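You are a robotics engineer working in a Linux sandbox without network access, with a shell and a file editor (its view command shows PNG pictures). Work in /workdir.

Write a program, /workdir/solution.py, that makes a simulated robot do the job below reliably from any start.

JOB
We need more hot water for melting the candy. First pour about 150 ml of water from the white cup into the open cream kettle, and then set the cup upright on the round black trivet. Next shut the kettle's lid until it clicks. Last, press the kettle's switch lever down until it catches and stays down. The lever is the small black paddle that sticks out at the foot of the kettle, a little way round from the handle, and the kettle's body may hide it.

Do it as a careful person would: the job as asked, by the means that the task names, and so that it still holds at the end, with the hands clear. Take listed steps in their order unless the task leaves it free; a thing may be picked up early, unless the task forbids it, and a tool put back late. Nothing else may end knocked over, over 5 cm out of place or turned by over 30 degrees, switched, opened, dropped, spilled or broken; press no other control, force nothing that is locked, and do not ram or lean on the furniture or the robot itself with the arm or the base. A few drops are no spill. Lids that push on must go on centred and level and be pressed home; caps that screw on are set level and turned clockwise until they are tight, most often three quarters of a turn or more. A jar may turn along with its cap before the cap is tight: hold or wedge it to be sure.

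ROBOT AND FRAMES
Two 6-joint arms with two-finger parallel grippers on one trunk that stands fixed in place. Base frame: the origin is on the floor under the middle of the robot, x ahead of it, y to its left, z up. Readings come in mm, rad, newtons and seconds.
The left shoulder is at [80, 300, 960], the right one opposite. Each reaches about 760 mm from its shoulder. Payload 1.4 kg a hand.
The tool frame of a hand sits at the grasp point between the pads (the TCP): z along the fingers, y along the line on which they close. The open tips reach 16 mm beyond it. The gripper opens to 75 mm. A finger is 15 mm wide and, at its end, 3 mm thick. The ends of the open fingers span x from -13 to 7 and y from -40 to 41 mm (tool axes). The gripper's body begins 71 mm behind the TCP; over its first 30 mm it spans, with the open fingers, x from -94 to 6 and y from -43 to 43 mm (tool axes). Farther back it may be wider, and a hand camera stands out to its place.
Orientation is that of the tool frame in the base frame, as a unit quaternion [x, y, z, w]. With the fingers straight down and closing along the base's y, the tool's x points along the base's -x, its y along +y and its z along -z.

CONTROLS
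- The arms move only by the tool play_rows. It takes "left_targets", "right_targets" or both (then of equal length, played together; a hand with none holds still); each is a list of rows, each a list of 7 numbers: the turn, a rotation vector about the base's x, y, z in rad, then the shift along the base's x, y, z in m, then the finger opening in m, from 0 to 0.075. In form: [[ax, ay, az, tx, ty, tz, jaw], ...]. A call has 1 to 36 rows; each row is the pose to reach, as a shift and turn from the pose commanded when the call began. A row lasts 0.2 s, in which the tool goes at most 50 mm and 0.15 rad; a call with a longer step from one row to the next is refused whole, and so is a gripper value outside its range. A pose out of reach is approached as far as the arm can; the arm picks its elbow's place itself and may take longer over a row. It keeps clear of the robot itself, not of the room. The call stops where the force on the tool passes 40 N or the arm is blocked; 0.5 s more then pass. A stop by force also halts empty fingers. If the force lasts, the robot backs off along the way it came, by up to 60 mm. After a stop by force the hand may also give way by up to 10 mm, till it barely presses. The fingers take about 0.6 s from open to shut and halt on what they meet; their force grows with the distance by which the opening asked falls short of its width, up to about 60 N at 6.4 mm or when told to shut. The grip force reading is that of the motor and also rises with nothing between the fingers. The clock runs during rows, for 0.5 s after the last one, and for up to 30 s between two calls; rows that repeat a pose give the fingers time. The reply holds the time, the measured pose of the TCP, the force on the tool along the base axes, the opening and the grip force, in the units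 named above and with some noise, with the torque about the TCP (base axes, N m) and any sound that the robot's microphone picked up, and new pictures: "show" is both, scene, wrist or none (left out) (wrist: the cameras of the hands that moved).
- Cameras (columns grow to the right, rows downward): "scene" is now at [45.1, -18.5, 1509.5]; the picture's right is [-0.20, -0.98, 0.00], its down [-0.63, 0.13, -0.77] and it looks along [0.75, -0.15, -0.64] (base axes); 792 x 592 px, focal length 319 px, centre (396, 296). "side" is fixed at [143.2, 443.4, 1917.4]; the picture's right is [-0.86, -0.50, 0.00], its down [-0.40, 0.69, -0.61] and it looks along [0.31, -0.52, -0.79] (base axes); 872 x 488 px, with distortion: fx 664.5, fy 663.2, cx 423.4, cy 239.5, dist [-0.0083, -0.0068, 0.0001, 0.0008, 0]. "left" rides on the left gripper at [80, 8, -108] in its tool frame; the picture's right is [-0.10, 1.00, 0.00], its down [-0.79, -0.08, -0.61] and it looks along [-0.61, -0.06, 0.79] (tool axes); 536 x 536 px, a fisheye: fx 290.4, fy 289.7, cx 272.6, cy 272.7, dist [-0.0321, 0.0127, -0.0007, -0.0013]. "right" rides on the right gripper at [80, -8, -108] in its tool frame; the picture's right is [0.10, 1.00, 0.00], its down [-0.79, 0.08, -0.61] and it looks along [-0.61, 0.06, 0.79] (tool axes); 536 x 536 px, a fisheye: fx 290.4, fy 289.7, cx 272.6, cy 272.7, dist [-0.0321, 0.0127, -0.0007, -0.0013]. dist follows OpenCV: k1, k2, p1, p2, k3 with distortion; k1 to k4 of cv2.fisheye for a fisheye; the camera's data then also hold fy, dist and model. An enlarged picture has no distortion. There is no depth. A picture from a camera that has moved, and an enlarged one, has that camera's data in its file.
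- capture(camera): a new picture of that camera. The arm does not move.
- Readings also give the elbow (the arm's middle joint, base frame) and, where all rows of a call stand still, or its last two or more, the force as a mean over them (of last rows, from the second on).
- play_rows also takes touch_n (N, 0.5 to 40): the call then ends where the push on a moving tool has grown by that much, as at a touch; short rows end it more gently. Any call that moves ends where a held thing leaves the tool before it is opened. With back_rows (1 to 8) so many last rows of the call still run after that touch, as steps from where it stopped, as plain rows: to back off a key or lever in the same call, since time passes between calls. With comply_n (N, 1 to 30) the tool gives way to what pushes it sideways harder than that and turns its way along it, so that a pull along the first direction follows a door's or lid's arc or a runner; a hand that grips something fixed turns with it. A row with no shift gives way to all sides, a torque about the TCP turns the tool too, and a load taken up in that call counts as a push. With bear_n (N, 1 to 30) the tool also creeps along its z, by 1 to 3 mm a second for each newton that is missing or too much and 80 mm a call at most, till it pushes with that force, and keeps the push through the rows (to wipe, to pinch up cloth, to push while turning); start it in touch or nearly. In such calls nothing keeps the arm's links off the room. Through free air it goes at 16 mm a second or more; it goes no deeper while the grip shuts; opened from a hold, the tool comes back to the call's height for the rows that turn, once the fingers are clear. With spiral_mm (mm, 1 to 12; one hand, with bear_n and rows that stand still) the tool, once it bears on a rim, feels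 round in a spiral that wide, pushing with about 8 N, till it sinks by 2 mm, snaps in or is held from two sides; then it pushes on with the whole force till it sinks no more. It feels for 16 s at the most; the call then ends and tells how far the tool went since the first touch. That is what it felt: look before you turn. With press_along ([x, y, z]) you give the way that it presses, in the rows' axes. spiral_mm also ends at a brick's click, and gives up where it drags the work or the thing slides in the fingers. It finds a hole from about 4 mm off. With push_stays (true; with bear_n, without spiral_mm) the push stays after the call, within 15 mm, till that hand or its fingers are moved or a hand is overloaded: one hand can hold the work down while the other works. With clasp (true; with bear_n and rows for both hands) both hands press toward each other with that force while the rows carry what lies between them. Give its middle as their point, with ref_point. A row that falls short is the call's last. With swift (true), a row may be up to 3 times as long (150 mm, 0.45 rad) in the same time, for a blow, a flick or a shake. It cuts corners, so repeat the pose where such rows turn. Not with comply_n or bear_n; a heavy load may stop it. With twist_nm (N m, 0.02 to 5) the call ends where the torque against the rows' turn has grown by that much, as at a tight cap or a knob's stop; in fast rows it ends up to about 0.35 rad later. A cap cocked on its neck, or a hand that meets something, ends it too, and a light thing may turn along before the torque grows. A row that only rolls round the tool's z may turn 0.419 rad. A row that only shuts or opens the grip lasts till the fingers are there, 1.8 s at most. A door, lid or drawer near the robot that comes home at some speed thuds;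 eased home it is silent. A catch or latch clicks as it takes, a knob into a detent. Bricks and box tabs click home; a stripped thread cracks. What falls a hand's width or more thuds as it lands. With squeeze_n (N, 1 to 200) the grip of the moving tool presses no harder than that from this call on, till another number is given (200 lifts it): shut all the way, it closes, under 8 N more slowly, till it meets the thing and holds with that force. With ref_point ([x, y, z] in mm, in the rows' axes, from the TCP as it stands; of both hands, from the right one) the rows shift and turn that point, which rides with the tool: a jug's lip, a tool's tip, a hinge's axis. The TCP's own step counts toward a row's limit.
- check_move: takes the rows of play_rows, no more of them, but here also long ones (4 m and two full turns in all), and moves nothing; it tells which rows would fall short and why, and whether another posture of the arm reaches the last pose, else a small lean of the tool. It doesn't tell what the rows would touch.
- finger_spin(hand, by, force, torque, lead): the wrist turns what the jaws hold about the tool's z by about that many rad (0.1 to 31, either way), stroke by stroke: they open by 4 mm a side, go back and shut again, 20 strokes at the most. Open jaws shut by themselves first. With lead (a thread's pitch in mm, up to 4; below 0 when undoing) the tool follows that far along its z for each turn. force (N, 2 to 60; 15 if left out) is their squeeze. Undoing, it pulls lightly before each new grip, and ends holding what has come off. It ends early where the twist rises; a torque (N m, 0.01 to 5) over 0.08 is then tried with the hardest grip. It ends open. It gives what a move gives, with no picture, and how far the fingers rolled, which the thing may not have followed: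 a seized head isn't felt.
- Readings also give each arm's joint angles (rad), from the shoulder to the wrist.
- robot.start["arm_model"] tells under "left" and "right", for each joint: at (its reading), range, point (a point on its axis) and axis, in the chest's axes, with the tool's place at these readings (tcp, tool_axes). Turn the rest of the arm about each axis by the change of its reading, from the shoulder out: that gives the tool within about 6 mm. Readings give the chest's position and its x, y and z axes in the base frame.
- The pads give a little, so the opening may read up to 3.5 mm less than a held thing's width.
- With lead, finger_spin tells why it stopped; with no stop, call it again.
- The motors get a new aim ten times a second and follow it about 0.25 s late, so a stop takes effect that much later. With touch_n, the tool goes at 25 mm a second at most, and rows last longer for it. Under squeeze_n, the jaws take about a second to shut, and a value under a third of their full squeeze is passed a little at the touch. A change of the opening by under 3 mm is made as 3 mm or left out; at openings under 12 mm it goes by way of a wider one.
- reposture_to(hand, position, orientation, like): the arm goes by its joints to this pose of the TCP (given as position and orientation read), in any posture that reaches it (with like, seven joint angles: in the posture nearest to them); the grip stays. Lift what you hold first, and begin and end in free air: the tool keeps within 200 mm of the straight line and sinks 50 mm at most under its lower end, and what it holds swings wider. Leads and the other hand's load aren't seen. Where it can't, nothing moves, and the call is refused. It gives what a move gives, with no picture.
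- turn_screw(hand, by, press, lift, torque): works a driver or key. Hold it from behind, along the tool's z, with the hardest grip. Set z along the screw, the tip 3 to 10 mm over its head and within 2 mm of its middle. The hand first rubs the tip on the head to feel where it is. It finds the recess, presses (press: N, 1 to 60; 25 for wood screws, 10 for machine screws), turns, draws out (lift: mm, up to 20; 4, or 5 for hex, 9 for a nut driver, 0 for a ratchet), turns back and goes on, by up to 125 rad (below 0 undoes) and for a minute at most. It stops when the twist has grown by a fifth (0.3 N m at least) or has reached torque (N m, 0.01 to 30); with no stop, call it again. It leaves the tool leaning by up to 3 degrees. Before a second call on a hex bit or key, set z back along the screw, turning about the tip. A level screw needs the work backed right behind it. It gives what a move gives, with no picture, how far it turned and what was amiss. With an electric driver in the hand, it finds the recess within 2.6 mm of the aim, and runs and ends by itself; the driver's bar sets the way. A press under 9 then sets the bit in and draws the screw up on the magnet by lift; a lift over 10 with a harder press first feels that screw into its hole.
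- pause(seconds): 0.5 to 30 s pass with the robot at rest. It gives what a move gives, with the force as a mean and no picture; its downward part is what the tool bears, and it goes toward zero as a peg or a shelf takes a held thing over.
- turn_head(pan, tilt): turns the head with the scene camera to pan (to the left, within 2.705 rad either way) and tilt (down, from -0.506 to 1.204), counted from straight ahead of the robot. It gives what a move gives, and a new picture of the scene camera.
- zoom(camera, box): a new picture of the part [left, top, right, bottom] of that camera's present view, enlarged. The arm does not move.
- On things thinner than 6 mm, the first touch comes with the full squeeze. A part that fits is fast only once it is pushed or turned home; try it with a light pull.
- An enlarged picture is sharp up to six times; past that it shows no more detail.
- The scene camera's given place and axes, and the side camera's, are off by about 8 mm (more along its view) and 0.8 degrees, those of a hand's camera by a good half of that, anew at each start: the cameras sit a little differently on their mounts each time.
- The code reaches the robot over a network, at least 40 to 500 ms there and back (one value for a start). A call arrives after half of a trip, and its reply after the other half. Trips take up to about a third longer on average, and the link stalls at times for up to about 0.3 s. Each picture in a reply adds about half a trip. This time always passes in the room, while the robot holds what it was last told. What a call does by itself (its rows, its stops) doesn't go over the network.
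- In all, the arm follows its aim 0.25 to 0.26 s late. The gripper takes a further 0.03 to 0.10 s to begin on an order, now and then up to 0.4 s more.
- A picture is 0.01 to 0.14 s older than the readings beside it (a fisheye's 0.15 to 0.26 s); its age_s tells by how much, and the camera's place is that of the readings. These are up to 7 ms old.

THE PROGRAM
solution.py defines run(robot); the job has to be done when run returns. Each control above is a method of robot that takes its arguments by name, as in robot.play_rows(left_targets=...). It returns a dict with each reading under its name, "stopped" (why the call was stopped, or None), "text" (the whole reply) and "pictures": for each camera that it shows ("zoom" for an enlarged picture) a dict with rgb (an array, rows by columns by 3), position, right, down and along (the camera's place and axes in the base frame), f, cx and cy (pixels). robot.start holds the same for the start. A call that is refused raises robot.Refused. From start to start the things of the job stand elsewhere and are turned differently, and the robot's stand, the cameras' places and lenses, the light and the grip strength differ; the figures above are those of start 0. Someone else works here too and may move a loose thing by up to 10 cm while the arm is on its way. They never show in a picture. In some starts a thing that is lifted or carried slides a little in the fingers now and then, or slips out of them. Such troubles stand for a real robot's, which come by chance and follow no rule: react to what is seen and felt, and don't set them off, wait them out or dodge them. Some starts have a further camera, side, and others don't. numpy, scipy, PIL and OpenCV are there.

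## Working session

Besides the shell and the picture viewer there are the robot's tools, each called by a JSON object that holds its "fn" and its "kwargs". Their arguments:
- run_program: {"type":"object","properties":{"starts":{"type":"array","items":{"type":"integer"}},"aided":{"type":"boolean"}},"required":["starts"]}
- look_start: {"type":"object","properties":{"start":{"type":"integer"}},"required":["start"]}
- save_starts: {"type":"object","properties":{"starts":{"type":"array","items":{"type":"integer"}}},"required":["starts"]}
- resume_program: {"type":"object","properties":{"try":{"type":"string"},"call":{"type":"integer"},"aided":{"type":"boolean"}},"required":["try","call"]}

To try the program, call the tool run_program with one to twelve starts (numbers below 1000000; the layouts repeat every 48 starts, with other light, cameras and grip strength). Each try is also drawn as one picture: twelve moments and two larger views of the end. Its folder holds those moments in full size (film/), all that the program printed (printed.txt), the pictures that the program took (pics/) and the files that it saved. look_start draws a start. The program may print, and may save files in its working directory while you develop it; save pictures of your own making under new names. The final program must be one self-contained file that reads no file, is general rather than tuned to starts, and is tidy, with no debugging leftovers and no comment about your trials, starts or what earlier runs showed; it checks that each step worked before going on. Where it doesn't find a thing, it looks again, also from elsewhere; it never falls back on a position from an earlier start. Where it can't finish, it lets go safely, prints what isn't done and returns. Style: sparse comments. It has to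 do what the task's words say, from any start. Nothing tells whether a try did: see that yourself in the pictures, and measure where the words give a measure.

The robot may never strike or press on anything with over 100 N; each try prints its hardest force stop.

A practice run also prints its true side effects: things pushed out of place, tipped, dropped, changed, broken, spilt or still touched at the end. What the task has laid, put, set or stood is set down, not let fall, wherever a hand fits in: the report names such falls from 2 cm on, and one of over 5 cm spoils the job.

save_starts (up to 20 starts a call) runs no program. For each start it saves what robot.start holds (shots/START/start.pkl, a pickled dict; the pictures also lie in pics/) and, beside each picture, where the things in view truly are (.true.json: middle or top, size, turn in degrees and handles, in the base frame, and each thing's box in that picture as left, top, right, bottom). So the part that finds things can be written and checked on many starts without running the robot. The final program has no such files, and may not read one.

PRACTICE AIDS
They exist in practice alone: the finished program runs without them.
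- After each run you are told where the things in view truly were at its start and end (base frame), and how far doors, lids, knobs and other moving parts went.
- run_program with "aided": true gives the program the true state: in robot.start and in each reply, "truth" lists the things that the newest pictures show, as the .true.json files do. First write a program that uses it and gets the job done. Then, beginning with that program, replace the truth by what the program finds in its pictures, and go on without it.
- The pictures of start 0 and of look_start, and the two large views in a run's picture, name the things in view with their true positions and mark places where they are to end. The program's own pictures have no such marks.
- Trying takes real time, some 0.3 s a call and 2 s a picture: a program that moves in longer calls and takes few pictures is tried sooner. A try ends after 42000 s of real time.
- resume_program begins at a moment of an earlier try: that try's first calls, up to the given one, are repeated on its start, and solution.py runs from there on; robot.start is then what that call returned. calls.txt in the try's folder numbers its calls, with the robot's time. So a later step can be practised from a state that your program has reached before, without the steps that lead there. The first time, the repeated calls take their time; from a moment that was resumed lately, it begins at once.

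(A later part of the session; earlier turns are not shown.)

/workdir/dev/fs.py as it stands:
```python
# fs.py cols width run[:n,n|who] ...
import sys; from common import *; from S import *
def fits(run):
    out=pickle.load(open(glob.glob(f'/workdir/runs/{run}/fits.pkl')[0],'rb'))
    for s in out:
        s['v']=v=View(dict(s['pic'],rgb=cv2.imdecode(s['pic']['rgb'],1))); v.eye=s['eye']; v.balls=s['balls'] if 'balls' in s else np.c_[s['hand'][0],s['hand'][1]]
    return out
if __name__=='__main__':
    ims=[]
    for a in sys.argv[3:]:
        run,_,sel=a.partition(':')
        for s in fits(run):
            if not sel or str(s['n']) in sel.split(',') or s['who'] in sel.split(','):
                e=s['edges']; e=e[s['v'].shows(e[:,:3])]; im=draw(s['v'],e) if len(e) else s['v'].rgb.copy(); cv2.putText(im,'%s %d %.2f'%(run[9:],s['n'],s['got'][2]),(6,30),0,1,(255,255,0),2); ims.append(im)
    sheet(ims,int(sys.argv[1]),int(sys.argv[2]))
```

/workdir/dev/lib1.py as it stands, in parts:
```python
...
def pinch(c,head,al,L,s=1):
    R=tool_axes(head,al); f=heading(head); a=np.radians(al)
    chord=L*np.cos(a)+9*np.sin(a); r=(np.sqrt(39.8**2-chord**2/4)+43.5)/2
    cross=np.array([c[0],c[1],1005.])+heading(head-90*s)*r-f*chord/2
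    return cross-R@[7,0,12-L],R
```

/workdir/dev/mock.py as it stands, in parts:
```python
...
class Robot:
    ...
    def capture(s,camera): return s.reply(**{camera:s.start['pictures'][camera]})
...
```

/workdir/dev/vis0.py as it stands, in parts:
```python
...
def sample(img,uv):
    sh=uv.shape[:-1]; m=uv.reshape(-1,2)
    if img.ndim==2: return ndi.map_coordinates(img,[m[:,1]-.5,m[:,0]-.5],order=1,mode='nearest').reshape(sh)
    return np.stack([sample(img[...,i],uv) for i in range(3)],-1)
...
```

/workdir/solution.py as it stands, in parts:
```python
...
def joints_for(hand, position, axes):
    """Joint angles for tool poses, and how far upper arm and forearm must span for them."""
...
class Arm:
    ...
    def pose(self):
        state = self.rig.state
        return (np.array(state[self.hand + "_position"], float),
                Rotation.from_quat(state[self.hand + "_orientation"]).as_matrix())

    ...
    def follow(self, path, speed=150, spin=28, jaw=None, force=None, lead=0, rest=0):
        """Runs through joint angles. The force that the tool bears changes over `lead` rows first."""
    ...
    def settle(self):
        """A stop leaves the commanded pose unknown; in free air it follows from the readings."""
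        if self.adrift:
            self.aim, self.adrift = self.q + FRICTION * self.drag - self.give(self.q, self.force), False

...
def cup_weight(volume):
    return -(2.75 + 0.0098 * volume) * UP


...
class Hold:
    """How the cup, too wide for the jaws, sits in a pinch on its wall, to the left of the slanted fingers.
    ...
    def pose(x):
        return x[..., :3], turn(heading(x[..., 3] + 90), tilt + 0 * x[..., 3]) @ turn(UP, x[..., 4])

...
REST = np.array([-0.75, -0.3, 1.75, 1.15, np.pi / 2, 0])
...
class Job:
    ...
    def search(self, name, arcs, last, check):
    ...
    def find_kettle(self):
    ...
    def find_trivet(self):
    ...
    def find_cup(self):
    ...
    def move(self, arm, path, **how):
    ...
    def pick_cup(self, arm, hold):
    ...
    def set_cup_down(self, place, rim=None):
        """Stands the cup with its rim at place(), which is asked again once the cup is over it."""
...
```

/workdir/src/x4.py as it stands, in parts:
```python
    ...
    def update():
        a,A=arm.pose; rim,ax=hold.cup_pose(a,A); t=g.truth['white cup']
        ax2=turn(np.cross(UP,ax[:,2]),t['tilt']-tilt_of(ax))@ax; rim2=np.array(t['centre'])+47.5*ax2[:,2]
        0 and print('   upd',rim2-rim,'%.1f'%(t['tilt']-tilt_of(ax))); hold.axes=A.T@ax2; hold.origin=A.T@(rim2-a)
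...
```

{"fn": "resume_program", "kwargs": {"try": "045_start5626", "call": 21}}

```text
start 5626: the program ran to its end; ended at 62 s after 0 calls; force stops 0; side effects: white cup tipped; spilled 197 ml or g; white cup is still touched; something was spilt; picture: runs/047_start5626/film.png
truly, at the start (base frame, mm): white cup middle [423.0, 59.0, 958.0], turned 104.0 degrees; kettle middle [600.0, 230.0, 1024.0], turned 110.0 degrees; trivet middle [464.0, -171.0, 919.0], turned 17.0 degrees; kettle lid middle [592.0, 250.0, 1182.0], turned to 82.0 degrees (shut 0.0, open 82.0); kettle switch middle [683.0, 285.0, 948.0], turned to 0.0 degrees (shut 0.0, open 14.0); oven temperature dial middle [365.0, 503.0, 816.0], turned to -0.0 degrees (shut 0.0, open 260.0); hob four zone key middle [472.0, 543.0, 916.0], slid to -0.0 (shut 0.0, open 2.0); kettle base middle [611.0, 200.0, 921.0], turned -71.0 degrees; hob three zone key middle [472.0, 583.0, 916.0], slid to -0.0 (shut 0.0, open 2.0); hob two zone key middle [472.0, 623.0, 916.0], slid to -0.0 (shut 0.0, open 2.0); hob one zone key middle [472.0, 663.0, 916.0], slid to -0.0 (shut 0.0, open 2.0); kitchen unit cupboard door middle [427.0, 95.0, 515.0], turned to 0.0 degrees (shut 0.0, open 94.0)
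truly, at the end (base frame, mm): white cup middle [389.0, 15.0, 952.0], turned 171.0 degrees; kettle middle [600.0, 230.0, 1024.0], turned 110.0 degrees; trivet middle [464.0, -176.0, 919.0], turned 18.0 degrees; kettle lid middle [592.0, 250.0, 1182.0], turned to 82.0 degrees (shut 0.0, open 82.0); kettle switch middle [683.0, 285.0, 948.0], turned to 0.0 degrees (shut 0.0, open 14.0); kettle base middle [611.0, 200.0, 921.0], turned -71.0 degrees; sponge middle [790.0, -220.0, 926.0]; kettle base cord middle [833.0, 229.0, 970.0]
truly, parts that move: kettle lid turns from 0 (shut) to 82 (open) degrees: 82 at the start, 82 to 82 on the way, 82 at the end; kettle switch turns from 0 (shut) to 14 (open) degrees: 0 at the start, 0 to 0 on the way, 0 at the end; oven temperature dial turns from 0 (shut) to 260 (open) degrees: -0 at the start, -0 to -0 on the way, -0 at the end; hob four zone key slides from 0 (shut) to 2 (open) mm: -0 at the start, -0 to -0 on the way, -0 at the end; hob three zone key slides from 0 (shut) to 2 (open) mm: -0 at the start, -0 to -0 on the way, -0 at the end; hob two zone key slides from 0 (shut) to 2 (open) mm: -0 at the start, -0 to -0 on the way, -0 at the end; hob one zone key slides from 0 (shut) to 2 (open) mm: -0 at the start, -0 to -0 on the way, -0 at the end; kitchen unit cupboard door turns from 0 (shut) to 94 (open) degrees: 0 at the start, 0 to 0 on the way, 0 at the end
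stopped in row 8 (left hand): the held thing left the tool; the commanded pose is now the measured one
clock: 62.2
left_position: [500.4, 4.8, 1085.8]
left_orientation: [0.228, 0.802, -0.046, 0.55]
left_ft_force: [-0.1, -0.1, 0.8]
left_torque: [0.0, 0.01, -0.03]
left_opening: 0.0
left_grasp_force: 29.2
left_joint angles: [0.689, 0.237, 0.0, 1.559, 0.197, 1.874, -0.063]
left_elbow: [123.0, 248.0, 1217.2]
right_position: [254.4, -481.0, 1069.4]
right_orientation: [0.356, 0.897, -0.095, 0.244]
right_ft_force: [-0.7, -0.6, 0.6]
right_torque: [-0.01, 0.02, 0.03]
right_opening: 75.0
right_grasp_force: 0.0
right_joint angles: [-0.75, -0.288, 0.0, 1.751, 1.15, 1.571, 0.005]
right_elbow: [20.0, -263.0, 1212.9]
left joints allow a turn about the tool's z of: [1.92, -2.094]
chest position: [0.0, 0.1, 960.1]
chest axes: [[1.0, 0.0, 0.0], [0.0, 1.0, 0.0], [0.0, 0.0, 1.0]]
head pan, tilt: [-0.017, 0.735]
stopped in row 8 (left hand): the held thing left the tool; the commanded pose is now the measured one
```

```bash
cd /workdir && cp dev/final_045.py solution.py && md5sum solution.py
```

```text
84a17c243bd7eb76baf3a3af3ca569a5  solution.py
```

```bash
cd /workdir && for f in runs/0{29,30,31,32,33,34,35,36,37,39,40,42}_*/printed.txt; do echo "$(echo $f | sed 's/runs.//;s/.printed.txt//') $(tail -1 $f | grep -oE '(\b[lr][0-9]{2} [0-9]+ml|\bo[0-9.]+(/[0-9]+ml)?|STOP@[0-9]+)' | tr '\n' ' ')"; done; sed -n 494,604p solution.py
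```

```text
029_start11 r35 194ml r35 194ml o7.8 o7.8/199ml o5.2/38ml r35 34ml r35 33ml r35 34ml r35 34ml r35 33ml 
029_start12 r30 183ml o8.5 o8.5/196ml o7.0/35ml 
029_start16 r35 194ml o8.7 o8.7/204ml o7.8/60ml 
029_start3 r35 188ml o8.0 o7.9/195ml o7.8/37ml 
029_start4 r35 190ml o7.8 o7.8/197ml o5.4/33ml r35 24ml o8.8 
029_start6 r35 189ml o7.2 o7.2/200ml o7.2/46ml 
030_start11 r35 194ml o7.9 o7.3/202ml o5.5/65ml o5.5/49ml 
030_start14 r35 194ml o9.2 o9.2/200ml o8.9/57ml 
030_start15 l35 191ml o9.2 o9.2/199ml o8.7/58ml r35 53ml o7.3 
030_start17 r30 195ml o10.5 o10.5/202ml o10.1/56ml 
030_start2 r35 192ml o7.4 o7.4/198ml o7.2/52ml 
030_start5 r35 187ml o8.4 o8.2/197ml o7.9/44ml STOP@76 
030_start7 r35 193ml o7.9 o7.9/202ml o7.6/63ml o7.6/50ml 
030_start9 r35 191ml o8.2 o8.2/199ml o7.9/49ml 
031_start5 STOP@4 
032_start18 r30 191ml o8.6 o8.0/200ml o6.4/204ml o6.1/54ml 
032_start19 r30 194ml o8.3 o8.2/202ml o7.1/57ml 
032_start20 r35 194ml o7.8 STOP@19 
032_start22 r35 189ml o8.7 o7.6/202ml o7.6/56ml 
032_start24 r35 196ml o8.6 o8.6/205ml o8.6/66ml o8.6/54ml 
032_start25 r35 193ml o8.5 o8.5/204ml o8.2/59ml 
032_start29 l35 195ml o8.4 o8.4/200ml o7.2/47ml r35 46ml o8.7 STOP@55 r35 49ml o9.1 STOP@107 
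032_start30 r35 195ml o9.3 o9.3/200ml o9.1/54ml 
033_start20 STOP@3 
034_start20 o8.3 STOP@19 
035_start10 l30 189ml o8.8 o7.5/200ml o7.0/51ml r35 43ml o8.8 
035_start21 r35 192ml o8.9 o8.9/198ml o8.9/42ml 
035_start23 r35 190ml o7.2 o7.2/197ml o6.7/49ml 
035_start26 r35 193ml o7.4 o6.4/200ml o6.4/54ml 
035_start28 r35 194ml o8.7 o8.7/201ml o6.8/53ml 
035_start31 r35 189ml o8.5 o8.5/197ml o8.2/50ml 
035_start32 r30 194ml r30 194ml r30 194ml r30 194ml r30 194ml 
035_start33 r30 193ml o8.2 o8.2/201ml o6.5/203ml o6.5/60ml 
035_start34 r35 189ml o7.4 o7.4/200ml o7.4/49ml 
035_start35 r30 194ml o8.6 o8.6/202ml o7.7/62ml 
036_start57 r35 192ml r35 192ml o8.6 o8.6/201ml o8.5/51ml 
036_start73 r35 189ml r35 189ml o7.4 o6.8/198ml o6.2/42ml 
037_start1 r35 195ml o8.4 o8.4/202ml o8.3/58ml 
037_start27 r30 192ml o8.7 o8.7/199ml o8.2/53ml 
037_start32 r30 194ml o7.9 o7.9/198ml o7.6/49ml 
037_start8 r35 194ml o7.2 o7.2/200ml o6.4/60ml STOP@66 
039_start42 l35 194ml o8.0 o8.0/198ml o8.0/53ml r35 49ml o7.0 
039_start43 l35 193ml o8.8 o8.4/201ml o8.4/53ml r35 47ml o8.4 
039_start46 r35 194ml o9.0 o9.0/200ml o8.7/59ml 
040_start138 
040_start186 
040_start42 
040_start90 
042_start1294 r35 187ml o8.9 o8.9/198ml o8.5/50ml 
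042_start2299 l35 193ml o9.0 o9.0/202ml o9.0/50ml r35 44ml o9.2 
042_start2528 r25 194ml o12.0 o6.4/201ml o6.4/48ml 
042_start3717 r35 194ml o8.9 o8.9/201ml o8.9/45ml 
042_start4162 r35 184ml o7.7 o6.7/197ml o5.5/32ml 
042_start4196 r35 194ml o8.1 o7.3/201ml o6.5/54ml 
042_start4549 r35 191ml o9.2 o9.2/199ml o9.0/47ml 
042_start4936 r35 193ml o7.9 o7.9/205ml o7.8/60ml 
042_start5195 r35 192ml o10.5 o10.3/200ml o10.1/53ml 
042_start5594 r35 193ml o7.9 o7.6/201ml o7.6/53ml 
042_start729 r35 194ml o8.5 o7.8/201ml o6.8/56ml 
042_start7917 r35 187ml o8.8 o8.8/196ml o8.7/51ml 


class Hold:
    """How the cup, too wide for the jaws, sits in a pinch on its wall, to the left of the slanted fingers.

    The cup's frame lies in the middle of its rim, with x toward the pinch.
    """

    def __init__(self, slant, sunk=42.0):
        self.slant = slant
        tool = tool_axes(90.0, slant)
        chord = max(sunk * np.cos(np.radians(slant)) + 9 * np.sin(np.radians(slant)), 30)
        wall = (np.sqrt(CUP_BORE**2 - chord**2 / 4) + CUP_RADIUS) / 2
        self.axes = tool.T
        self.origin = np.array([7, 0, 19 - sunk]) - self.axes @ [wall, -chord / 2, 0]

    def drooped(self):
        """The same hold once the cup hangs in it."""
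        hold = copy.copy(self)
        hold.axes = self.axes @ turn(LEFT, -3.0)
        hold.origin = self.origin + (self.axes - hold.axes) @ [CUP_BORE, 0, -10]
        return hold

    def as_seen(self, tool, rim, cup_axes):
        hold = copy.copy(self)
        hold.origin, axis = (rim - tool[0]) @ tool[1], cup_axes[:, 2] @ tool[1]
        hold.axes = Rotation.align_vectors([axis], [self.axes[:, 2]])[0].as_matrix() @ self.axes
        return hold

    def cup_pose(self, position, axes):
        return position + axes @ self.origin, axes @ self.axes

    def joints(self, hand, rim, cup_axes):
        tool = cup_axes @ self.axes.T
        return joints_for(hand, rim - tool @ self.origin, tool)


def plan_stand(scene, hand, hold, rim):
    """Cost and cup axes of the best side from which to pinch a cup that stands with its rim here."""
    axes = turn(UP, np.arange(0.0, 360, 5))
    q, span = hold.joints(hand, rim + np.array([0, 45])[:, None] * UP, axes[:, None])
    gap = Scene(scene.kettle, None, scene.trivet).arm_gaps(hand, q, 50).min((1, 2))
    cost = strain(q, span).max(-1) + crowding(gap, 45) + 10 * (q[:, 0, 4] - np.pi / 2)**2 + 5 * q[:, 0, 5]**2
    return cost.min(), axes[cost.argmin()]


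def carrying(scene, hand, hold, rim, axes, room):
    """Joint angles for poses of the held cup, and their cost in strain and in nearness to things."""
    q, span = hold.joints(hand, rim, axes)
    gaps = scene.arm_gaps(hand, q, 8).min(-1) - 4, scene.gap(placed(rim, axes, CUP_SHELL)).min(-1)
    return q, strain(q, span) + sum(crowding(gap, room) + 15 * excess(12 - gap) for gap in gaps)


def plan_showing(scene, hand, hold, tilt, eye, near):
    """Joint angles, close to those given, at which the eye looks into the tilted cup."""
    def pose(x):
        return x[..., :3], turn(heading(x[..., 3] + 90), tilt + 0 * x[..., 3]) @ turn(UP, x[..., 4])

    def cost(x):
        rim, axes = pose(x)
        q, effort = carrying(scene, hand, hold, rim, axes, 42)
        centres, radii = arm_balls(hand, q, 8)
        unseen = hidden(eye, placed(rim, axes, CUP_SHELL), centres, radii).mean(-1)
        facing = (unit(eye - rim) * axes[..., 2]).sum(-1)
        cup = placed(rim, axes, CUP_BALLS[:, :3])
        covered = (hidden(eye, lid, centres, radii + 10) | hidden(eye, lid, cup, CUP_BALLS[:, 3] + 10)).mean(-1)
        return (effort + 700 * excess(unseen - 0.1)**2 + 200 * excess(0.85 - facing) + 80 * covered
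                + 25 * norm(q - near))

    mouth, lid = scene.kettle.mouth, scene.kettle.on_lid(LID_FACE, LID_OPEN)
    middle = np.r_[mouth + [-110, -40, 70], bearing(eye - mouth), bearing(mouth - shoulder(hand)) - 90]
    half = np.array([130, 160, 110, 50, 70])
    return hold.joints(hand, *pose(minimise(cost, middle - half, middle + half, 500, 16)[0]))[0]


class Pour:
    """The cup's way over the kettle, as a function of its tilt."""

    def __init__(self, scene, hand, hold, first, last, eye, guess=None):
        self.scene, self.hand, self.hold = Scene(scene.kettle), hand, hold
        self.knots = np.array([first - 13, first - 2, (first + last) / 2 + 2, last + 6])
        self.home = bearing(eye - scene.kettle.foot) % 360
        twist = bearing(scene.kettle.foot - shoulder(hand)) - 90
        low = [self.home - 80, twist - 70, -30, -45, -60, -60, -28, -28, -28, -28, 30, 20, 20, 20]
        high = [self.home + 80, twist + 70, 30, 45, 60, 60, 28, 28, 28, 28, 120, 90, 70, 60]
        self.shape, self.cost = minimise(self.rate, low, high, 400, 30, guess)

    def cup_pose(self, tilt, x):
        mix = np.stack([np.interp(tilt, self.knots, one) for one in np.eye(4)], -1)
        late = mix @ [0, 0, 0.5, 1]
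        toward, twist = (x[..., None, k] + late * x[..., None, k + 2] for k in (0, 1))
        shift = mix[:, :1] * x[..., None, 4:6] + np.c_[1 - late, late] @ x[..., 6:10].reshape(x.shape[:-1] + (2, 2))
        lip = self.scene.kettle.mouth + np.concatenate([shift, mix @ x[..., 10:, None]], -1)
        lean = turn(heading(toward + 90), tilt + 0 * toward)
        return lip - (lean @ heading(toward)[..., None])[..., 0] * 42, lean @ turn(UP, twist), lip, toward

    def joints(self, tilts):
        return self.hold.joints(self.hand, *self.cup_pose(np.array(tilts), self.shape)[:2])[0]

    def rate(self, x):
        rim, axes, lip, toward = self.cup_pose(np.interp([0, 0.5, 1, 1.5, 2, 2.5, 3], range(4), self.knots), x)
        effort = carrying(self.scene, self.hand, self.hold, rim, axes, 30)[1]
        over = (lip - self.scene.kettle.mouth)[:, 2:]
        landing = over + heading(toward[:, 2:]) * 1.8 * np.sqrt(over[..., 2:])
        off = np.maximum(norm(over[..., :2]), norm(landing[..., :2]))
        wetting = excess((unit(lip - rim) * axes[..., 0]).sum(-1) - 0.4).max(-1)
        worst = sum(0.7 * part.max(-1) + 0.3 * part.mean(-1) for part in (effort, 0.025 * off**2))
        return (worst + 200 * wetting + 0.25 * over[..., 2].mean(-1) + 0.06 * norm(x[:, 2:6])
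                + 0.002 * ((toward - self.home)**2).mean(-1))
```

```bash
cd /workdir && cat dev/mk.sh; cat dev/rp.py | head -60; head -30 src/x9.py; ls -la /workdir; ls shots | wc -l
```

```text
cd /workdir/src; cat a_geo.py b_arm.py c_world.py d_plan.py e_see.py f_rig.py g_job.py > ../dev/S.py; cat ../dev/S.py z_debug.py > ../solution.py
from fs import *
R='/workdir/runs/'
def tool_of(p,hand):
    s=load(0)[0]; c=s['pictures'][hand]
    P=np.array(s[hand+'_position']); A=Rotation.from_quat(s[hand+'_orientation']).as_matrix()
    C=np.array([c[k] for k in('right','down','along')]).T
    rel=A.T@C; off=(np.array(c['position'])-P)@A
    C=np.array([p[k] for k in('right','down','along')]).T
    A=Rotation.from_matrix(C@rel.T).as_matrix(); return np.array(p['position'])-A@off,A
def wrist(f,opening,shift=None):
    hand=f.split('_')[-1]; p=pic(R+f+'.png'); view=View(p); position,axes=tool_of(p,hand)
    seen,_,fit=view.align(finger_outline(opening),position,axes,[11,11,11,0,0,0],0.5)
    sh=(position-seen)@axes if fit>.62 else np.zeros(3)
    view.eye+=axes@sh; b=hand_balls(hand,opening)[:-3]; view.screen(placed(position,axes,b[:,:3]),b[:,3])
    view.info=(fit,sh,position,axes); return view
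def shown(v,outline,got,txt=''):
    e=outline(v,*got[:2]); e=e[v.shows(e[:,:3])]; im=draw(v,e); cv2.putText(im,'%s %.2f'%(txt,got[2]),(6,30),0,1,(255,255,0),2); return im

# Pretends that things were moved after they were first seen.
_fake={}
_fc,_ft,_fk=Job.find_cup,Job.find_trivet,Job.find_kettle
def fc(s):
    r=_fc(s)
    if _fake['cup']: s.scene.cup=r=r+_fake['cup'].pop()
    return r
def ft(s):
    r=_ft(s)
    if _fake['trivet'] and not s.carrier: s.scene.trivet=r=r+_fake['trivet'][0]
    if s.carrier: _fake['trivet']=[]
    return r
def fk(s):
    k=_fk(s); who=sys._getframe(1).f_code.co_name
    if who in _fake['kettle']: s.scene.kettle=k=Kettle(k.foot+_fake['kettle'].pop(who),k.axes,k.lid)
    return k
Job.find_cup,Job.find_trivet,Job.find_kettle=fc,ft,fk
_truth=lambda *a:0
_r2=_run
def _run(robot):
    y=[t for t in robot.start['truth'] if t['name']=='kettle'][0]['centre'][1]
    if y<100: _fake.update(cup=[[-20,25,0],[70,60,0]],trivet=[[-60,70,0]],kettle={'switch_on':[20,60,0]})
    else: _fake.update(cup=[[30,-45,0]],trivet=[[20,-95,0]],kettle={'shut_lid':[-50,60,0]})
    _r2(robot)
total 100
drwxr-xr-x   9 agent agent  4096 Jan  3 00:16 .
drwxr-xr-x  22 root  root   4096 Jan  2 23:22 ..
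drwxr-xr-x   2 agent agent  4096 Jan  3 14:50 dev
drwxr-xr-x   2 agent agent  4096 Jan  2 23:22 pics
drwxr-xr-x 176 agent agent  4096 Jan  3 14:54 runs
drwxr-xr-x  38 agent agent  4096 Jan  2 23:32 shots
-rw-r--r--   1 agent agent 61803 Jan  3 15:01 solution.py
drwxr-xr-x   2 agent agent  4096 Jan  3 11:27 src
drwxr-xr-x   3 agent agent  4096 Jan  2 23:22 start0
drwxr-xr-x   2 agent agent  4096 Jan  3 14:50 v
36
```

```bash
cd /workdir && cat runs/033_start20/printed.txt; cat runs/034_start20/printed.txt; diff runs/032_start20/solution.py runs/034_start20/solution.py | head -120; grep -E "follow|align|!!" runs/034_start20/log.txt | cut -c1-170 | tail -22
```

```text
50.2 [ 446. -202. 1072.] 7.8 50.2 
51.8 [ 467. -217. 1109.] 7.8 50.6 
53.8 [ 488. -222. 1174.] 0.0 34.1 stopped in row 4 (right hand): the held thing left the tool; the commanded pose is now the measured one
STOP@3 err32@3 t53
the cup has slipped out
8.3 0.0
o8.3 STOP@19 err92@19 t55
1326a1327,1338
> 
> def _run(robot):
>     robot.start.update(robot.capture(camera='scene'))
>     job=Job(robot)
>     for a in job.rig.arms.values(): a.adrift=True; a.follow([REST+0.05],rest=2); a.settle()
>     def choose(pouring):
>         h=Hold(SL,SUNK); return job.rig.arms[HAND],h,job.plan_pour(HAND,h.drooped())
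>     job.choose_hold=choose
>     try: job.pour(); job.stand_cup()
>     except Trouble as t: print(t)
>     print(*[l.split()[-1] for l in LOG if 'follow' in l and float(l.split()[-1])<14])
> SL,SUNK,HAND=52.,50.,'right'
  1   follow left _run [ 247.  465. 1041.] err [-0. -1. -2.] F [0. 0. 0.] [0. 1. 1.] o 75.0
  2   follow right _run [ 246. -465. 1041.] err [-1.  0. -1.] F [0. 0. 0.] [-1. -1.  2.] o 75.0
  4 align find_kettle 0.83 [568.  39. 909.] d [ 0. -1. -1.] tilt 0.0>0.0 yaw 109 open [75.0, 75.0]
  6 align find_trivet 0.80 [ 452. -319.  910.] d [ 0.  1. -0.] tilt 0.0>0.0 yaw 0 open [75.0, 75.0]
  8 align find_cup 0.92 [ 407. -158. 1004.] d [ 3. -2. -1.] tilt 0.0>0.0 yaw -0 open [75.0, 75.0]
  9   follow right travel [ 426. -191. 1069.] err [0. 2. 0.] F [0. 0. 0.] [-2. -2. -1.] o 49.9
 10   follow right pick_cup [ 428. -192. 1043.] err [1. 1. 1.] F [0. 0. 0.] [4. 1. 3.] o 49.9
 11 align wrist_view 1.00 [ 436. -192. 1043.] d [ 8. -0.  1.] tilt 141.9>141.9 yaw -160 open [75.0, 49.9]
 11 align pick_cup 0.91 [ 409. -143. 1007.] d [ 2. 15.  3.] tilt 0.0>1.7 yaw -70 open [75.0, 49.9]
 12   follow right pick_cup [ 428. -177. 1029.] err [-0.  1.  2.] F [0. 0. 0.] [ 3. -0.  2.] o 49.9
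 13 align wrist_view 1.00 [ 436. -178. 1029.] d [ 8. -0.  0.] tilt 140.6>140.6 yaw -161 open [75.0, 49.9]
 13 align pick_cup 0.91 [ 408. -143. 1008.] d [-1. -0.  1.] tilt 1.7>2.8 yaw -70 open [75.0, 49.9]
 14   follow right pick_cup [ 426. -178.  999.] err [-0. -0.  3.] F [0. 0. 0.] [3. 1. 1.] o 49.9
 15   follow right pick_cup [ 427. -176.  983.] err [-0.  1.  2.] F [0. 0. 0.] [-0. -0.  2.] o 49.9
 17   follow right pick_cup [ 427. -179. 1021.] err [1. 0. 0.] F [ 0.  0. -5.] [-6. -1. -9.] o 8.3
 18 align see_held_cup 0.99 [ 413. -144. 1047.] d [5. 1. 4.] tilt 3.1>2.8 yaw -73 open [75.0, 8.3]
 19 !! stopped in row 10 (right hand): the held thing left the tool; the commanded pose is now the measured one heard: thud
 19   follow right travel [ 430. -121. 1207.] err [-70. -56. -24.] F [ 0.  0. -5.] [ 1. -0. -0.] o 0.0
```

```bash
cd /workdir && sh dev/mk.sh && cat > src/x11.py <<'E'

# Same carry in short steps: can a slide be felt before the cup is gone?
def _run(robot):
    robot.start.update(robot.capture(camera='scene'))
    job=Job(robot)
    arm=min(job.rig.arms.values(),key=lambda a:a.opening); arm.jaw=0; arm.force=cup_weight(200); arm.adrift=True; arm.settle()
    def say():
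        s=job.rig.state; print(s['clock'],arm.pose[0],arm.opening,s[arm.hand+'_grasp_force'],s.get('stopped') or '')
    say(); p,A=arm.pose
    for k in range(1,9):
        ok=arm.follow([joints_for(arm.hand,p+k*np.array([6,0,24.]),A)[0]],speed=100); say()
        if not ok: break
E
cat src/x11.py >> solution.py
```

```text
(no output)
```

{"fn": "resume_program", "kwargs": {"try": "045_start8128", "call": 18}}

```text
start 8128: the program ran to its end; ended at 55 s after 6 calls; force stops 0; side effects: white cup tipped; spilled 106 ml or g; white cup was dropped, not set down; something was spilt; picture: runs/048_start8128/film.png
truly, at the start (base frame, mm): white cup middle [457.0, -129.0, 958.0], turned -132.0 degrees; kettle middle [550.0, 130.0, 1024.0], turned 110.0 degrees; trivet middle [537.0, -326.0, 919.0], turned 12.0 degrees; kettle lid middle [542.0, 150.0, 1182.0], turned to 82.0 degrees (shut 0.0, open 82.0); kettle switch middle [633.0, 185.0, 948.0], turned to 0.0 degrees (shut 0.0, open 14.0); hob four zone key middle [422.0, 443.0, 916.0], slid to -0.0 (shut 0.0, open 2.0); oven temperature dial middle [315.0, 403.0, 816.0], turned to -0.0 degrees (shut 0.0, open 260.0); hob three zone key middle [422.0, 483.0, 916.0], slid to -0.0 (shut 0.0, open 2.0); hob two zone key middle [422.0, 523.0, 916.0], slid to -0.0 (shut 0.0, open 2.0); hob one zone key middle [422.0, 563.0, 916.0], slid to -0.0 (shut 0.0, open 2.0); kettle base middle [561.0, 100.0, 921.0], turned -71.0 degrees; hob plus key middle [422.0, 623.0, 916.0], slid to -0.0 (shut 0.0, open 2.0); hob minus key middle [422.0, 663.0, 916.0], slid to -0.0 (shut 0.0, open 2.0); hob power key middle [422.0, 703.0, 916.0], slid to -0.0 (shut 0.0, open 2.0)
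truly, at the end (base frame, mm): white cup middle [507.0, -214.0, 961.0], turned -145.0 degrees; kettle middle [550.0, 130.0, 1024.0], turned 110.0 degrees; trivet middle [537.0, -329.0, 919.0], turned 11.0 degrees; kettle lid middle [542.0, 150.0, 1182.0], turned to 82.0 degrees (shut 0.0, open 82.0); kettle switch middle [633.0, 185.0, 948.0], turned to 0.0 degrees (shut 0.0, open 14.0); hob three zone key middle [422.0, 483.0, 916.0], slid to -0.0 (shut 0.0, open 2.0); hob four zone key middle [422.0, 443.0, 916.0], slid to -0.0 (shut 0.0, open 2.0); hob two zone key middle [422.0, 523.0, 916.0], slid to -0.0 (shut 0.0, open 2.0); hob one zone key middle [422.0, 563.0, 916.0], slid to -0.0 (shut 0.0, open 2.0); oven temperature dial middle [315.0, 403.0, 816.0], turned to -0.0 degrees (shut 0.0, open 260.0); hob plus key middle [422.0, 623.0, 916.0], slid to -0.0 (shut 0.0, open 2.0); hob minus key middle [422.0, 663.0, 916.0], slid to -0.0 (shut 0.0, open 2.0); hob power key middle [422.0, 703.0, 916.0], slid to -0.0 (shut 0.0, open 2.0); oven mode dial middle [315.0, 743.0, 816.0], turned to -0.0 degrees (shut 0.0, open 270.0); kettle base middle [561.0, 100.0, 921.0], turned -71.0 degrees; sponge middle [740.0, -320.0, 926.0]
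truly, parts that move: kettle lid turns from 0 (shut) to 82 (open) degrees: 82 at the start, 82 to 82 on the way, 82 at the end; kettle switch turns from 0 (shut) to 14 (open) degrees: 0 at the start, 0 to 0 on the way, 0 at the end; hob four zone key slides from 0 (shut) to 2 (open) mm: -0 at the start, -0 to -0 on the way, -0 at the end; oven temperature dial turns from 0 (shut) to 260 (open) degrees: -0 at the start, -0 to -0 on the way, -0 at the end; hob three zone key slides from 0 (shut) to 2 (open) mm: -0 at the start, -0 to -0 on the way, -0 at the end; hob two zone key slides from 0 (shut) to 2 (open) mm: -0 at the start, -0 to -0 on the way, -0 at the end; hob one zone key slides from 0 (shut) to 2 (open) mm: -0 at the start, -0 to -0 on the way, -0 at the end; hob plus key slides from 0 (shut) to 2 (open) mm: -0 at the start, -0 to -0 on the way, -0 at the end
48.2 [ 477. -166. 1024.] 8.1 53.9 
49.6 [ 482. -165. 1054.] 8.1 53.8 
50.9 [ 487. -164. 1078.] 8.1 53.8 
52.1 [ 494. -165. 1103.] 8.1 54.1 
53.3 [ 500. -165. 1126.] 8.1 53.7 
54.9 [ 510. -160. 1181.] 0.0 37.1 stopped in row 3 (right hand): the held thing left the tool; the commanded pose is now the measured one
STOP@5 err37@5 t54
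```

{"fn": "resume_program", "kwargs": {"try": "045_start5626", "call": 20}}

```text
start 5626: the program ran to its end; ended at 62 s after 3 calls; force stops 0; side effects: white cup tipped; spilled 199 ml or g; white cup was dropped, not set down; something was spilt; picture: runs/049_start5626/film.png
truly, at the start (base frame, mm): white cup middle [423.0, 59.0, 958.0], turned 104.0 degrees; kettle middle [600.0, 230.0, 1024.0], turned 110.0 degrees; trivet middle [464.0, -171.0, 919.0], turned 17.0 degrees; kettle lid middle [592.0, 250.0, 1182.0], turned to 82.0 degrees (shut 0.0, open 82.0); kettle switch middle [683.0, 285.0, 948.0], turned to 0.0 degrees (shut 0.0, open 14.0); oven temperature dial middle [365.0, 503.0, 816.0], turned to -0.0 degrees (shut 0.0, open 260.0); hob four zone key middle [472.0, 543.0, 916.0], slid to -0.0 (shut 0.0, open 2.0); kettle base middle [611.0, 200.0, 921.0], turned -71.0 degrees; hob three zone key middle [472.0, 583.0, 916.0], slid to -0.0 (shut 0.0, open 2.0); hob two zone key middle [472.0, 623.0, 916.0], slid to -0.0 (shut 0.0, open 2.0); hob one zone key middle [472.0, 663.0, 916.0], slid to -0.0 (shut 0.0, open 2.0); kitchen unit cupboard door middle [427.0, 95.0, 515.0], turned to 0.0 degrees (shut 0.0, open 94.0)
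truly, at the end (base frame, mm): white cup middle [244.0, -8.0, 95.0], turned 54.0 degrees; kettle middle [600.0, 230.0, 1024.0], turned 110.0 degrees; trivet middle [465.0, -173.0, 919.0], turned 18.0 degrees; kettle lid middle [592.0, 250.0, 1182.0], turned to 82.0 degrees (shut 0.0, open 82.0); kettle switch middle [683.0, 285.0, 948.0], turned to 0.0 degrees (shut 0.0, open 14.0); kettle base middle [611.0, 200.0, 921.0], turned -71.0 degrees
truly, parts that move: kettle lid turns from 0 (shut) to 82 (open) degrees: 82 at the start, 82 to 82 on the way, 82 at the end; kettle switch turns from 0 (shut) to 14 (open) degrees: 0 at the start, 0 to 0 on the way, 0 at the end; oven temperature dial turns from 0 (shut) to 260 (open) degrees: -0 at the start, -0 to -0 on the way, -0 at the end; hob four zone key slides from 0 (shut) to 2 (open) mm: -0 at the start, -0 to -0 on the way, -0 at the end; hob three zone key slides from 0 (shut) to 2 (open) mm: -0 at the start, -0 to -0 on the way, -0 at the end; hob two zone key slides from 0 (shut) to 2 (open) mm: -0 at the start, -0 to -0 on the way, -0 at the end; hob one zone key slides from 0 (shut) to 2 (open) mm: -0 at the start, -0 to -0 on the way, -0 at the end; kitchen unit cupboard door turns from 0 (shut) to 94 (open) degrees: 0 at the start, 0 to 0 on the way, 0 at the end
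57.9 [ 411.   30. 1019.] 9.9 59.0 
59.7 [ 417.   30. 1049.] 9.9 59.0 
61.5 [ 433.   26. 1095.] 0.0 29.8 stopped in row 3 (left hand): the held thing left the tool; the commanded pose is now the measured one
STOP@2 err30@2 t61
```

```bash
cd /workdir && sh dev/mk.sh && cat > src/x12.py <<'E'

# A steeper, deeper pinch.
def _run(robot):
    robot.start.update(robot.capture(camera='scene'))
    job=Job(robot)
    for a in job.rig.arms.values(): a.adrift=True; a.follow([REST+0.05],rest=2); a.settle()
    job.find_kettle(), job.find_trivet(), job.find_cup()
    arm=job.rig.arms['left' if job.scene.cup[1]>0 else 'right']
    try:
        job.pick_cup(arm,Hold(52.,50.)); p,A=arm.pose
        job.move(arm,[joints_for(arm.hand,p+np.array([0,0,170.]),A)[0]],speed=100,rest=2)
        job.set_cup_down(lambda:job.cup_home)
    except Trouble as t: print(t)
    print(*[l.split()[-1] for l in LOG if 'follow' in l and float(l.split()[-1])<14])
E
cat src/x12.py >> solution.py
```

```text
(no output)
```

{"fn": "resume_program", "kwargs": {"try": "045_start8128", "call": 2}}

```text
start 8128: the program ran to its end; ended at 43 s after 20 calls; force stops 0; side effects: white cup tipped; white cup on the floor; spilled 165 ml or g; white cup was dropped, not set down; something was spilt; picture: runs/050_start8128/film.png
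truly, at the start (base frame, mm): white cup middle [457.0, -129.0, 958.0], turned -132.0 degrees; kettle middle [550.0, 130.0, 1024.0], turned 110.0 degrees; trivet middle [537.0, -326.0, 919.0], turned 12.0 degrees; kettle lid middle [542.0, 150.0, 1182.0], turned to 82.0 degrees (shut 0.0, open 82.0); kettle switch middle [633.0, 185.0, 948.0], turned to 0.0 degrees (shut 0.0, open 14.0); hob four zone key middle [422.0, 443.0, 916.0], slid to -0.0 (shut 0.0, open 2.0); oven temperature dial middle [315.0, 403.0, 816.0], turned to -0.0 degrees (shut 0.0, open 260.0); hob three zone key middle [422.0, 483.0, 916.0], slid to -0.0 (shut 0.0, open 2.0); hob two zone key middle [422.0, 523.0, 916.0], slid to -0.0 (shut 0.0, open 2.0); hob one zone key middle [422.0, 563.0, 916.0], slid to -0.0 (shut 0.0, open 2.0); kettle base middle [561.0, 100.0, 921.0], turned -71.0 degrees; hob plus key middle [422.0, 623.0, 916.0], slid to -0.0 (shut 0.0, open 2.0); hob minus key middle [422.0, 663.0, 916.0], slid to -0.0 (shut 0.0, open 2.0); hob power key middle [422.0, 703.0, 916.0], slid to -0.0 (shut 0.0, open 2.0)
truly, at the end (base frame, mm): white cup middle [374.0, -193.0, 952.0], turned -38.0 degrees; kettle middle [550.0, 130.0, 1024.0], turned 110.0 degrees; trivet middle [539.0, -330.0, 919.0], turned 13.0 degrees; kettle lid middle [542.0, 150.0, 1182.0], turned to 82.0 degrees (shut 0.0, open 82.0); kettle switch middle [633.0, 185.0, 948.0], turned to 0.0 degrees (shut 0.0, open 14.0); hob four zone key middle [422.0, 443.0, 916.0], slid to -0.0 (shut 0.0, open 2.0); hob three zone key middle [422.0, 483.0, 916.0], slid to -0.0 (shut 0.0, open 2.0); hob two zone key middle [422.0, 523.0, 916.0], slid to -0.0 (shut 0.0, open 2.0); hob one zone key middle [422.0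, 563.0, 916.0], slid to -0.0 (shut 0.0, open 2.0); oven temperature dial middle [315.0, 403.0, 816.0], turned to -0.0 degrees (shut 0.0, open 260.0); hob plus key middle [422.0, 623.0, 916.0], slid to -0.0 (shut 0.0, open 2.0); hob minus key middle [422.0, 663.0, 916.0], slid to -0.0 (shut 0.0, open 2.0); hob power key middle [422.0, 703.0, 916.0], slid to -0.0 (shut 0.0, open 2.0); oven mode dial middle [315.0, 743.0, 816.0], turned to -0.0 degrees (shut 0.0, open 270.0); kettle base middle [561.0, 100.0, 921.0], turned -71.0 degrees; sponge middle [740.0, -320.0, 926.0]
truly, parts that move: kettle lid turns from 0 (shut) to 82 (open) degrees: 82 at the start, 82 to 82 on the way, 82 at the end; kettle switch turns from 0 (shut) to 14 (open) degrees: 0 at the start, 0 to 0 on the way, 0 at the end; hob four zone key slides from 0 (shut) to 2 (open) mm: -0 at the start, -0 to -0 on the way, -0 at the end; oven temperature dial turns from 0 (shut) to 260 (open) degrees: -0 at the start, -0 to -0 on the way, -0 at the end; hob three zone key slides from 0 (shut) to 2 (open) mm: -0 at the start, -0 to -0 on the way, -0 at the end; hob two zone key slides from 0 (shut) to 2 (open) mm: -0 at the start, -0 to -0 on the way, -0 at the end; hob one zone key slides from 0 (shut) to 2 (open) mm: -0 at the start, -0 to -0 on the way, -0 at the end; hob plus key slides from 0 (shut) to 2 (open) mm: -0 at the start, -0 to -0 on the way, -0 at the end
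the cup has slipped out
7.8 0.0
o7.8 STOP@19 err19@19 t42
```

{"fn": "resume_program", "kwargs": {"try": "045_start5626", "call": 4}}

```text
start 5626: the program ran to its end; ended at 49 s after 20 calls; force stops 0; side effects: white cup tipped; spilled 199 ml or g; white cup was dropped, not set down; something was spilt; picture: runs/051_start5626/film.png
truly, at the start (base frame, mm): white cup middle [423.0, 59.0, 958.0], turned 104.0 degrees; kettle middle [600.0, 230.0, 1024.0], turned 110.0 degrees; trivet middle [464.0, -171.0, 919.0], turned 17.0 degrees; kettle lid middle [592.0, 250.0, 1182.0], turned to 82.0 degrees (shut 0.0, open 82.0); kettle switch middle [683.0, 285.0, 948.0], turned to 0.0 degrees (shut 0.0, open 14.0); oven temperature dial middle [365.0, 503.0, 816.0], turned to -0.0 degrees (shut 0.0, open 260.0); hob four zone key middle [472.0, 543.0, 916.0], slid to -0.0 (shut 0.0, open 2.0); kettle base middle [611.0, 200.0, 921.0], turned -71.0 degrees; hob three zone key middle [472.0, 583.0, 916.0], slid to -0.0 (shut 0.0, open 2.0); hob two zone key middle [472.0, 623.0, 916.0], slid to -0.0 (shut 0.0, open 2.0); hob one zone key middle [472.0, 663.0, 916.0], slid to -0.0 (shut 0.0, open 2.0); kitchen unit cupboard door middle [427.0, 95.0, 515.0], turned to 0.0 degrees (shut 0.0, open 94.0)
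truly, at the end (base frame, mm): white cup middle [23.0, -341.0, 43.0], turned -117.0 degrees; kettle middle [600.0, 230.0, 1024.0], turned 110.0 degrees; trivet middle [464.0, -171.0, 919.0], turned 17.0 degrees; kettle lid middle [592.0, 250.0, 1182.0], turned to 82.0 degrees (shut 0.0, open 82.0); kettle switch middle [683.0, 285.0, 948.0], turned to 0.0 degrees (shut 0.0, open 14.0); kettle base middle [611.0, 200.0, 921.0], turned -71.0 degrees
truly, parts that move: kettle lid turns from 0 (shut) to 82 (open) degrees: 82 at the start, 82 to 82 on the way, 82 at the end; kettle switch turns from 0 (shut) to 14 (open) degrees: 0 at the start, 0 to 0 on the way, 0 at the end; oven temperature dial turns from 0 (shut) to 260 (open) degrees: -0 at the start, -0 to -0 on the way, -0 at the end; hob four zone key slides from 0 (shut) to 2 (open) mm: -0 at the start, -0 to -0 on the way, -0 at the end; hob three zone key slides from 0 (shut) to 2 (open) mm: -0 at the start, -0 to -0 on the way, -0 at the end; hob two zone key slides from 0 (shut) to 2 (open) mm: -0 at the start, -0 to -0 on the way, -0 at the end; hob one zone key slides from 0 (shut) to 2 (open) mm: -0 at the start, -0 to -0 on the way, -0 at the end; kitchen unit cupboard door turns from 0 (shut) to 94 (open) degrees: 0 at the start, 0 to 0 on the way, 0 at the end
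the cup has slipped out
8.5 0.0
o8.5 STOP@19 err57@19 t48
```

```bash
cd /workdir && cp dev/final_045.py solution.py && md5sum solution.py
```

```text
84a17c243bd7eb76baf3a3af3ca569a5  solution.py
```

```bash
cd /workdir && cmp solution.py runs/045_start2919/solution.py && echo same && python3 - <<'E'
import random,os,re
used={int(re.search(r'start(\d+)',d).group(1)) for d in os.listdir('runs') if 'start' in d}
print([s for s in random.SystemRandom().sample(range(10000,1000000),10) if s not in used])
E
```

```text
same
[394102, 192161, 78129, 519369, 674881, 667369, 497308, 150597, 169240, 656875]
```

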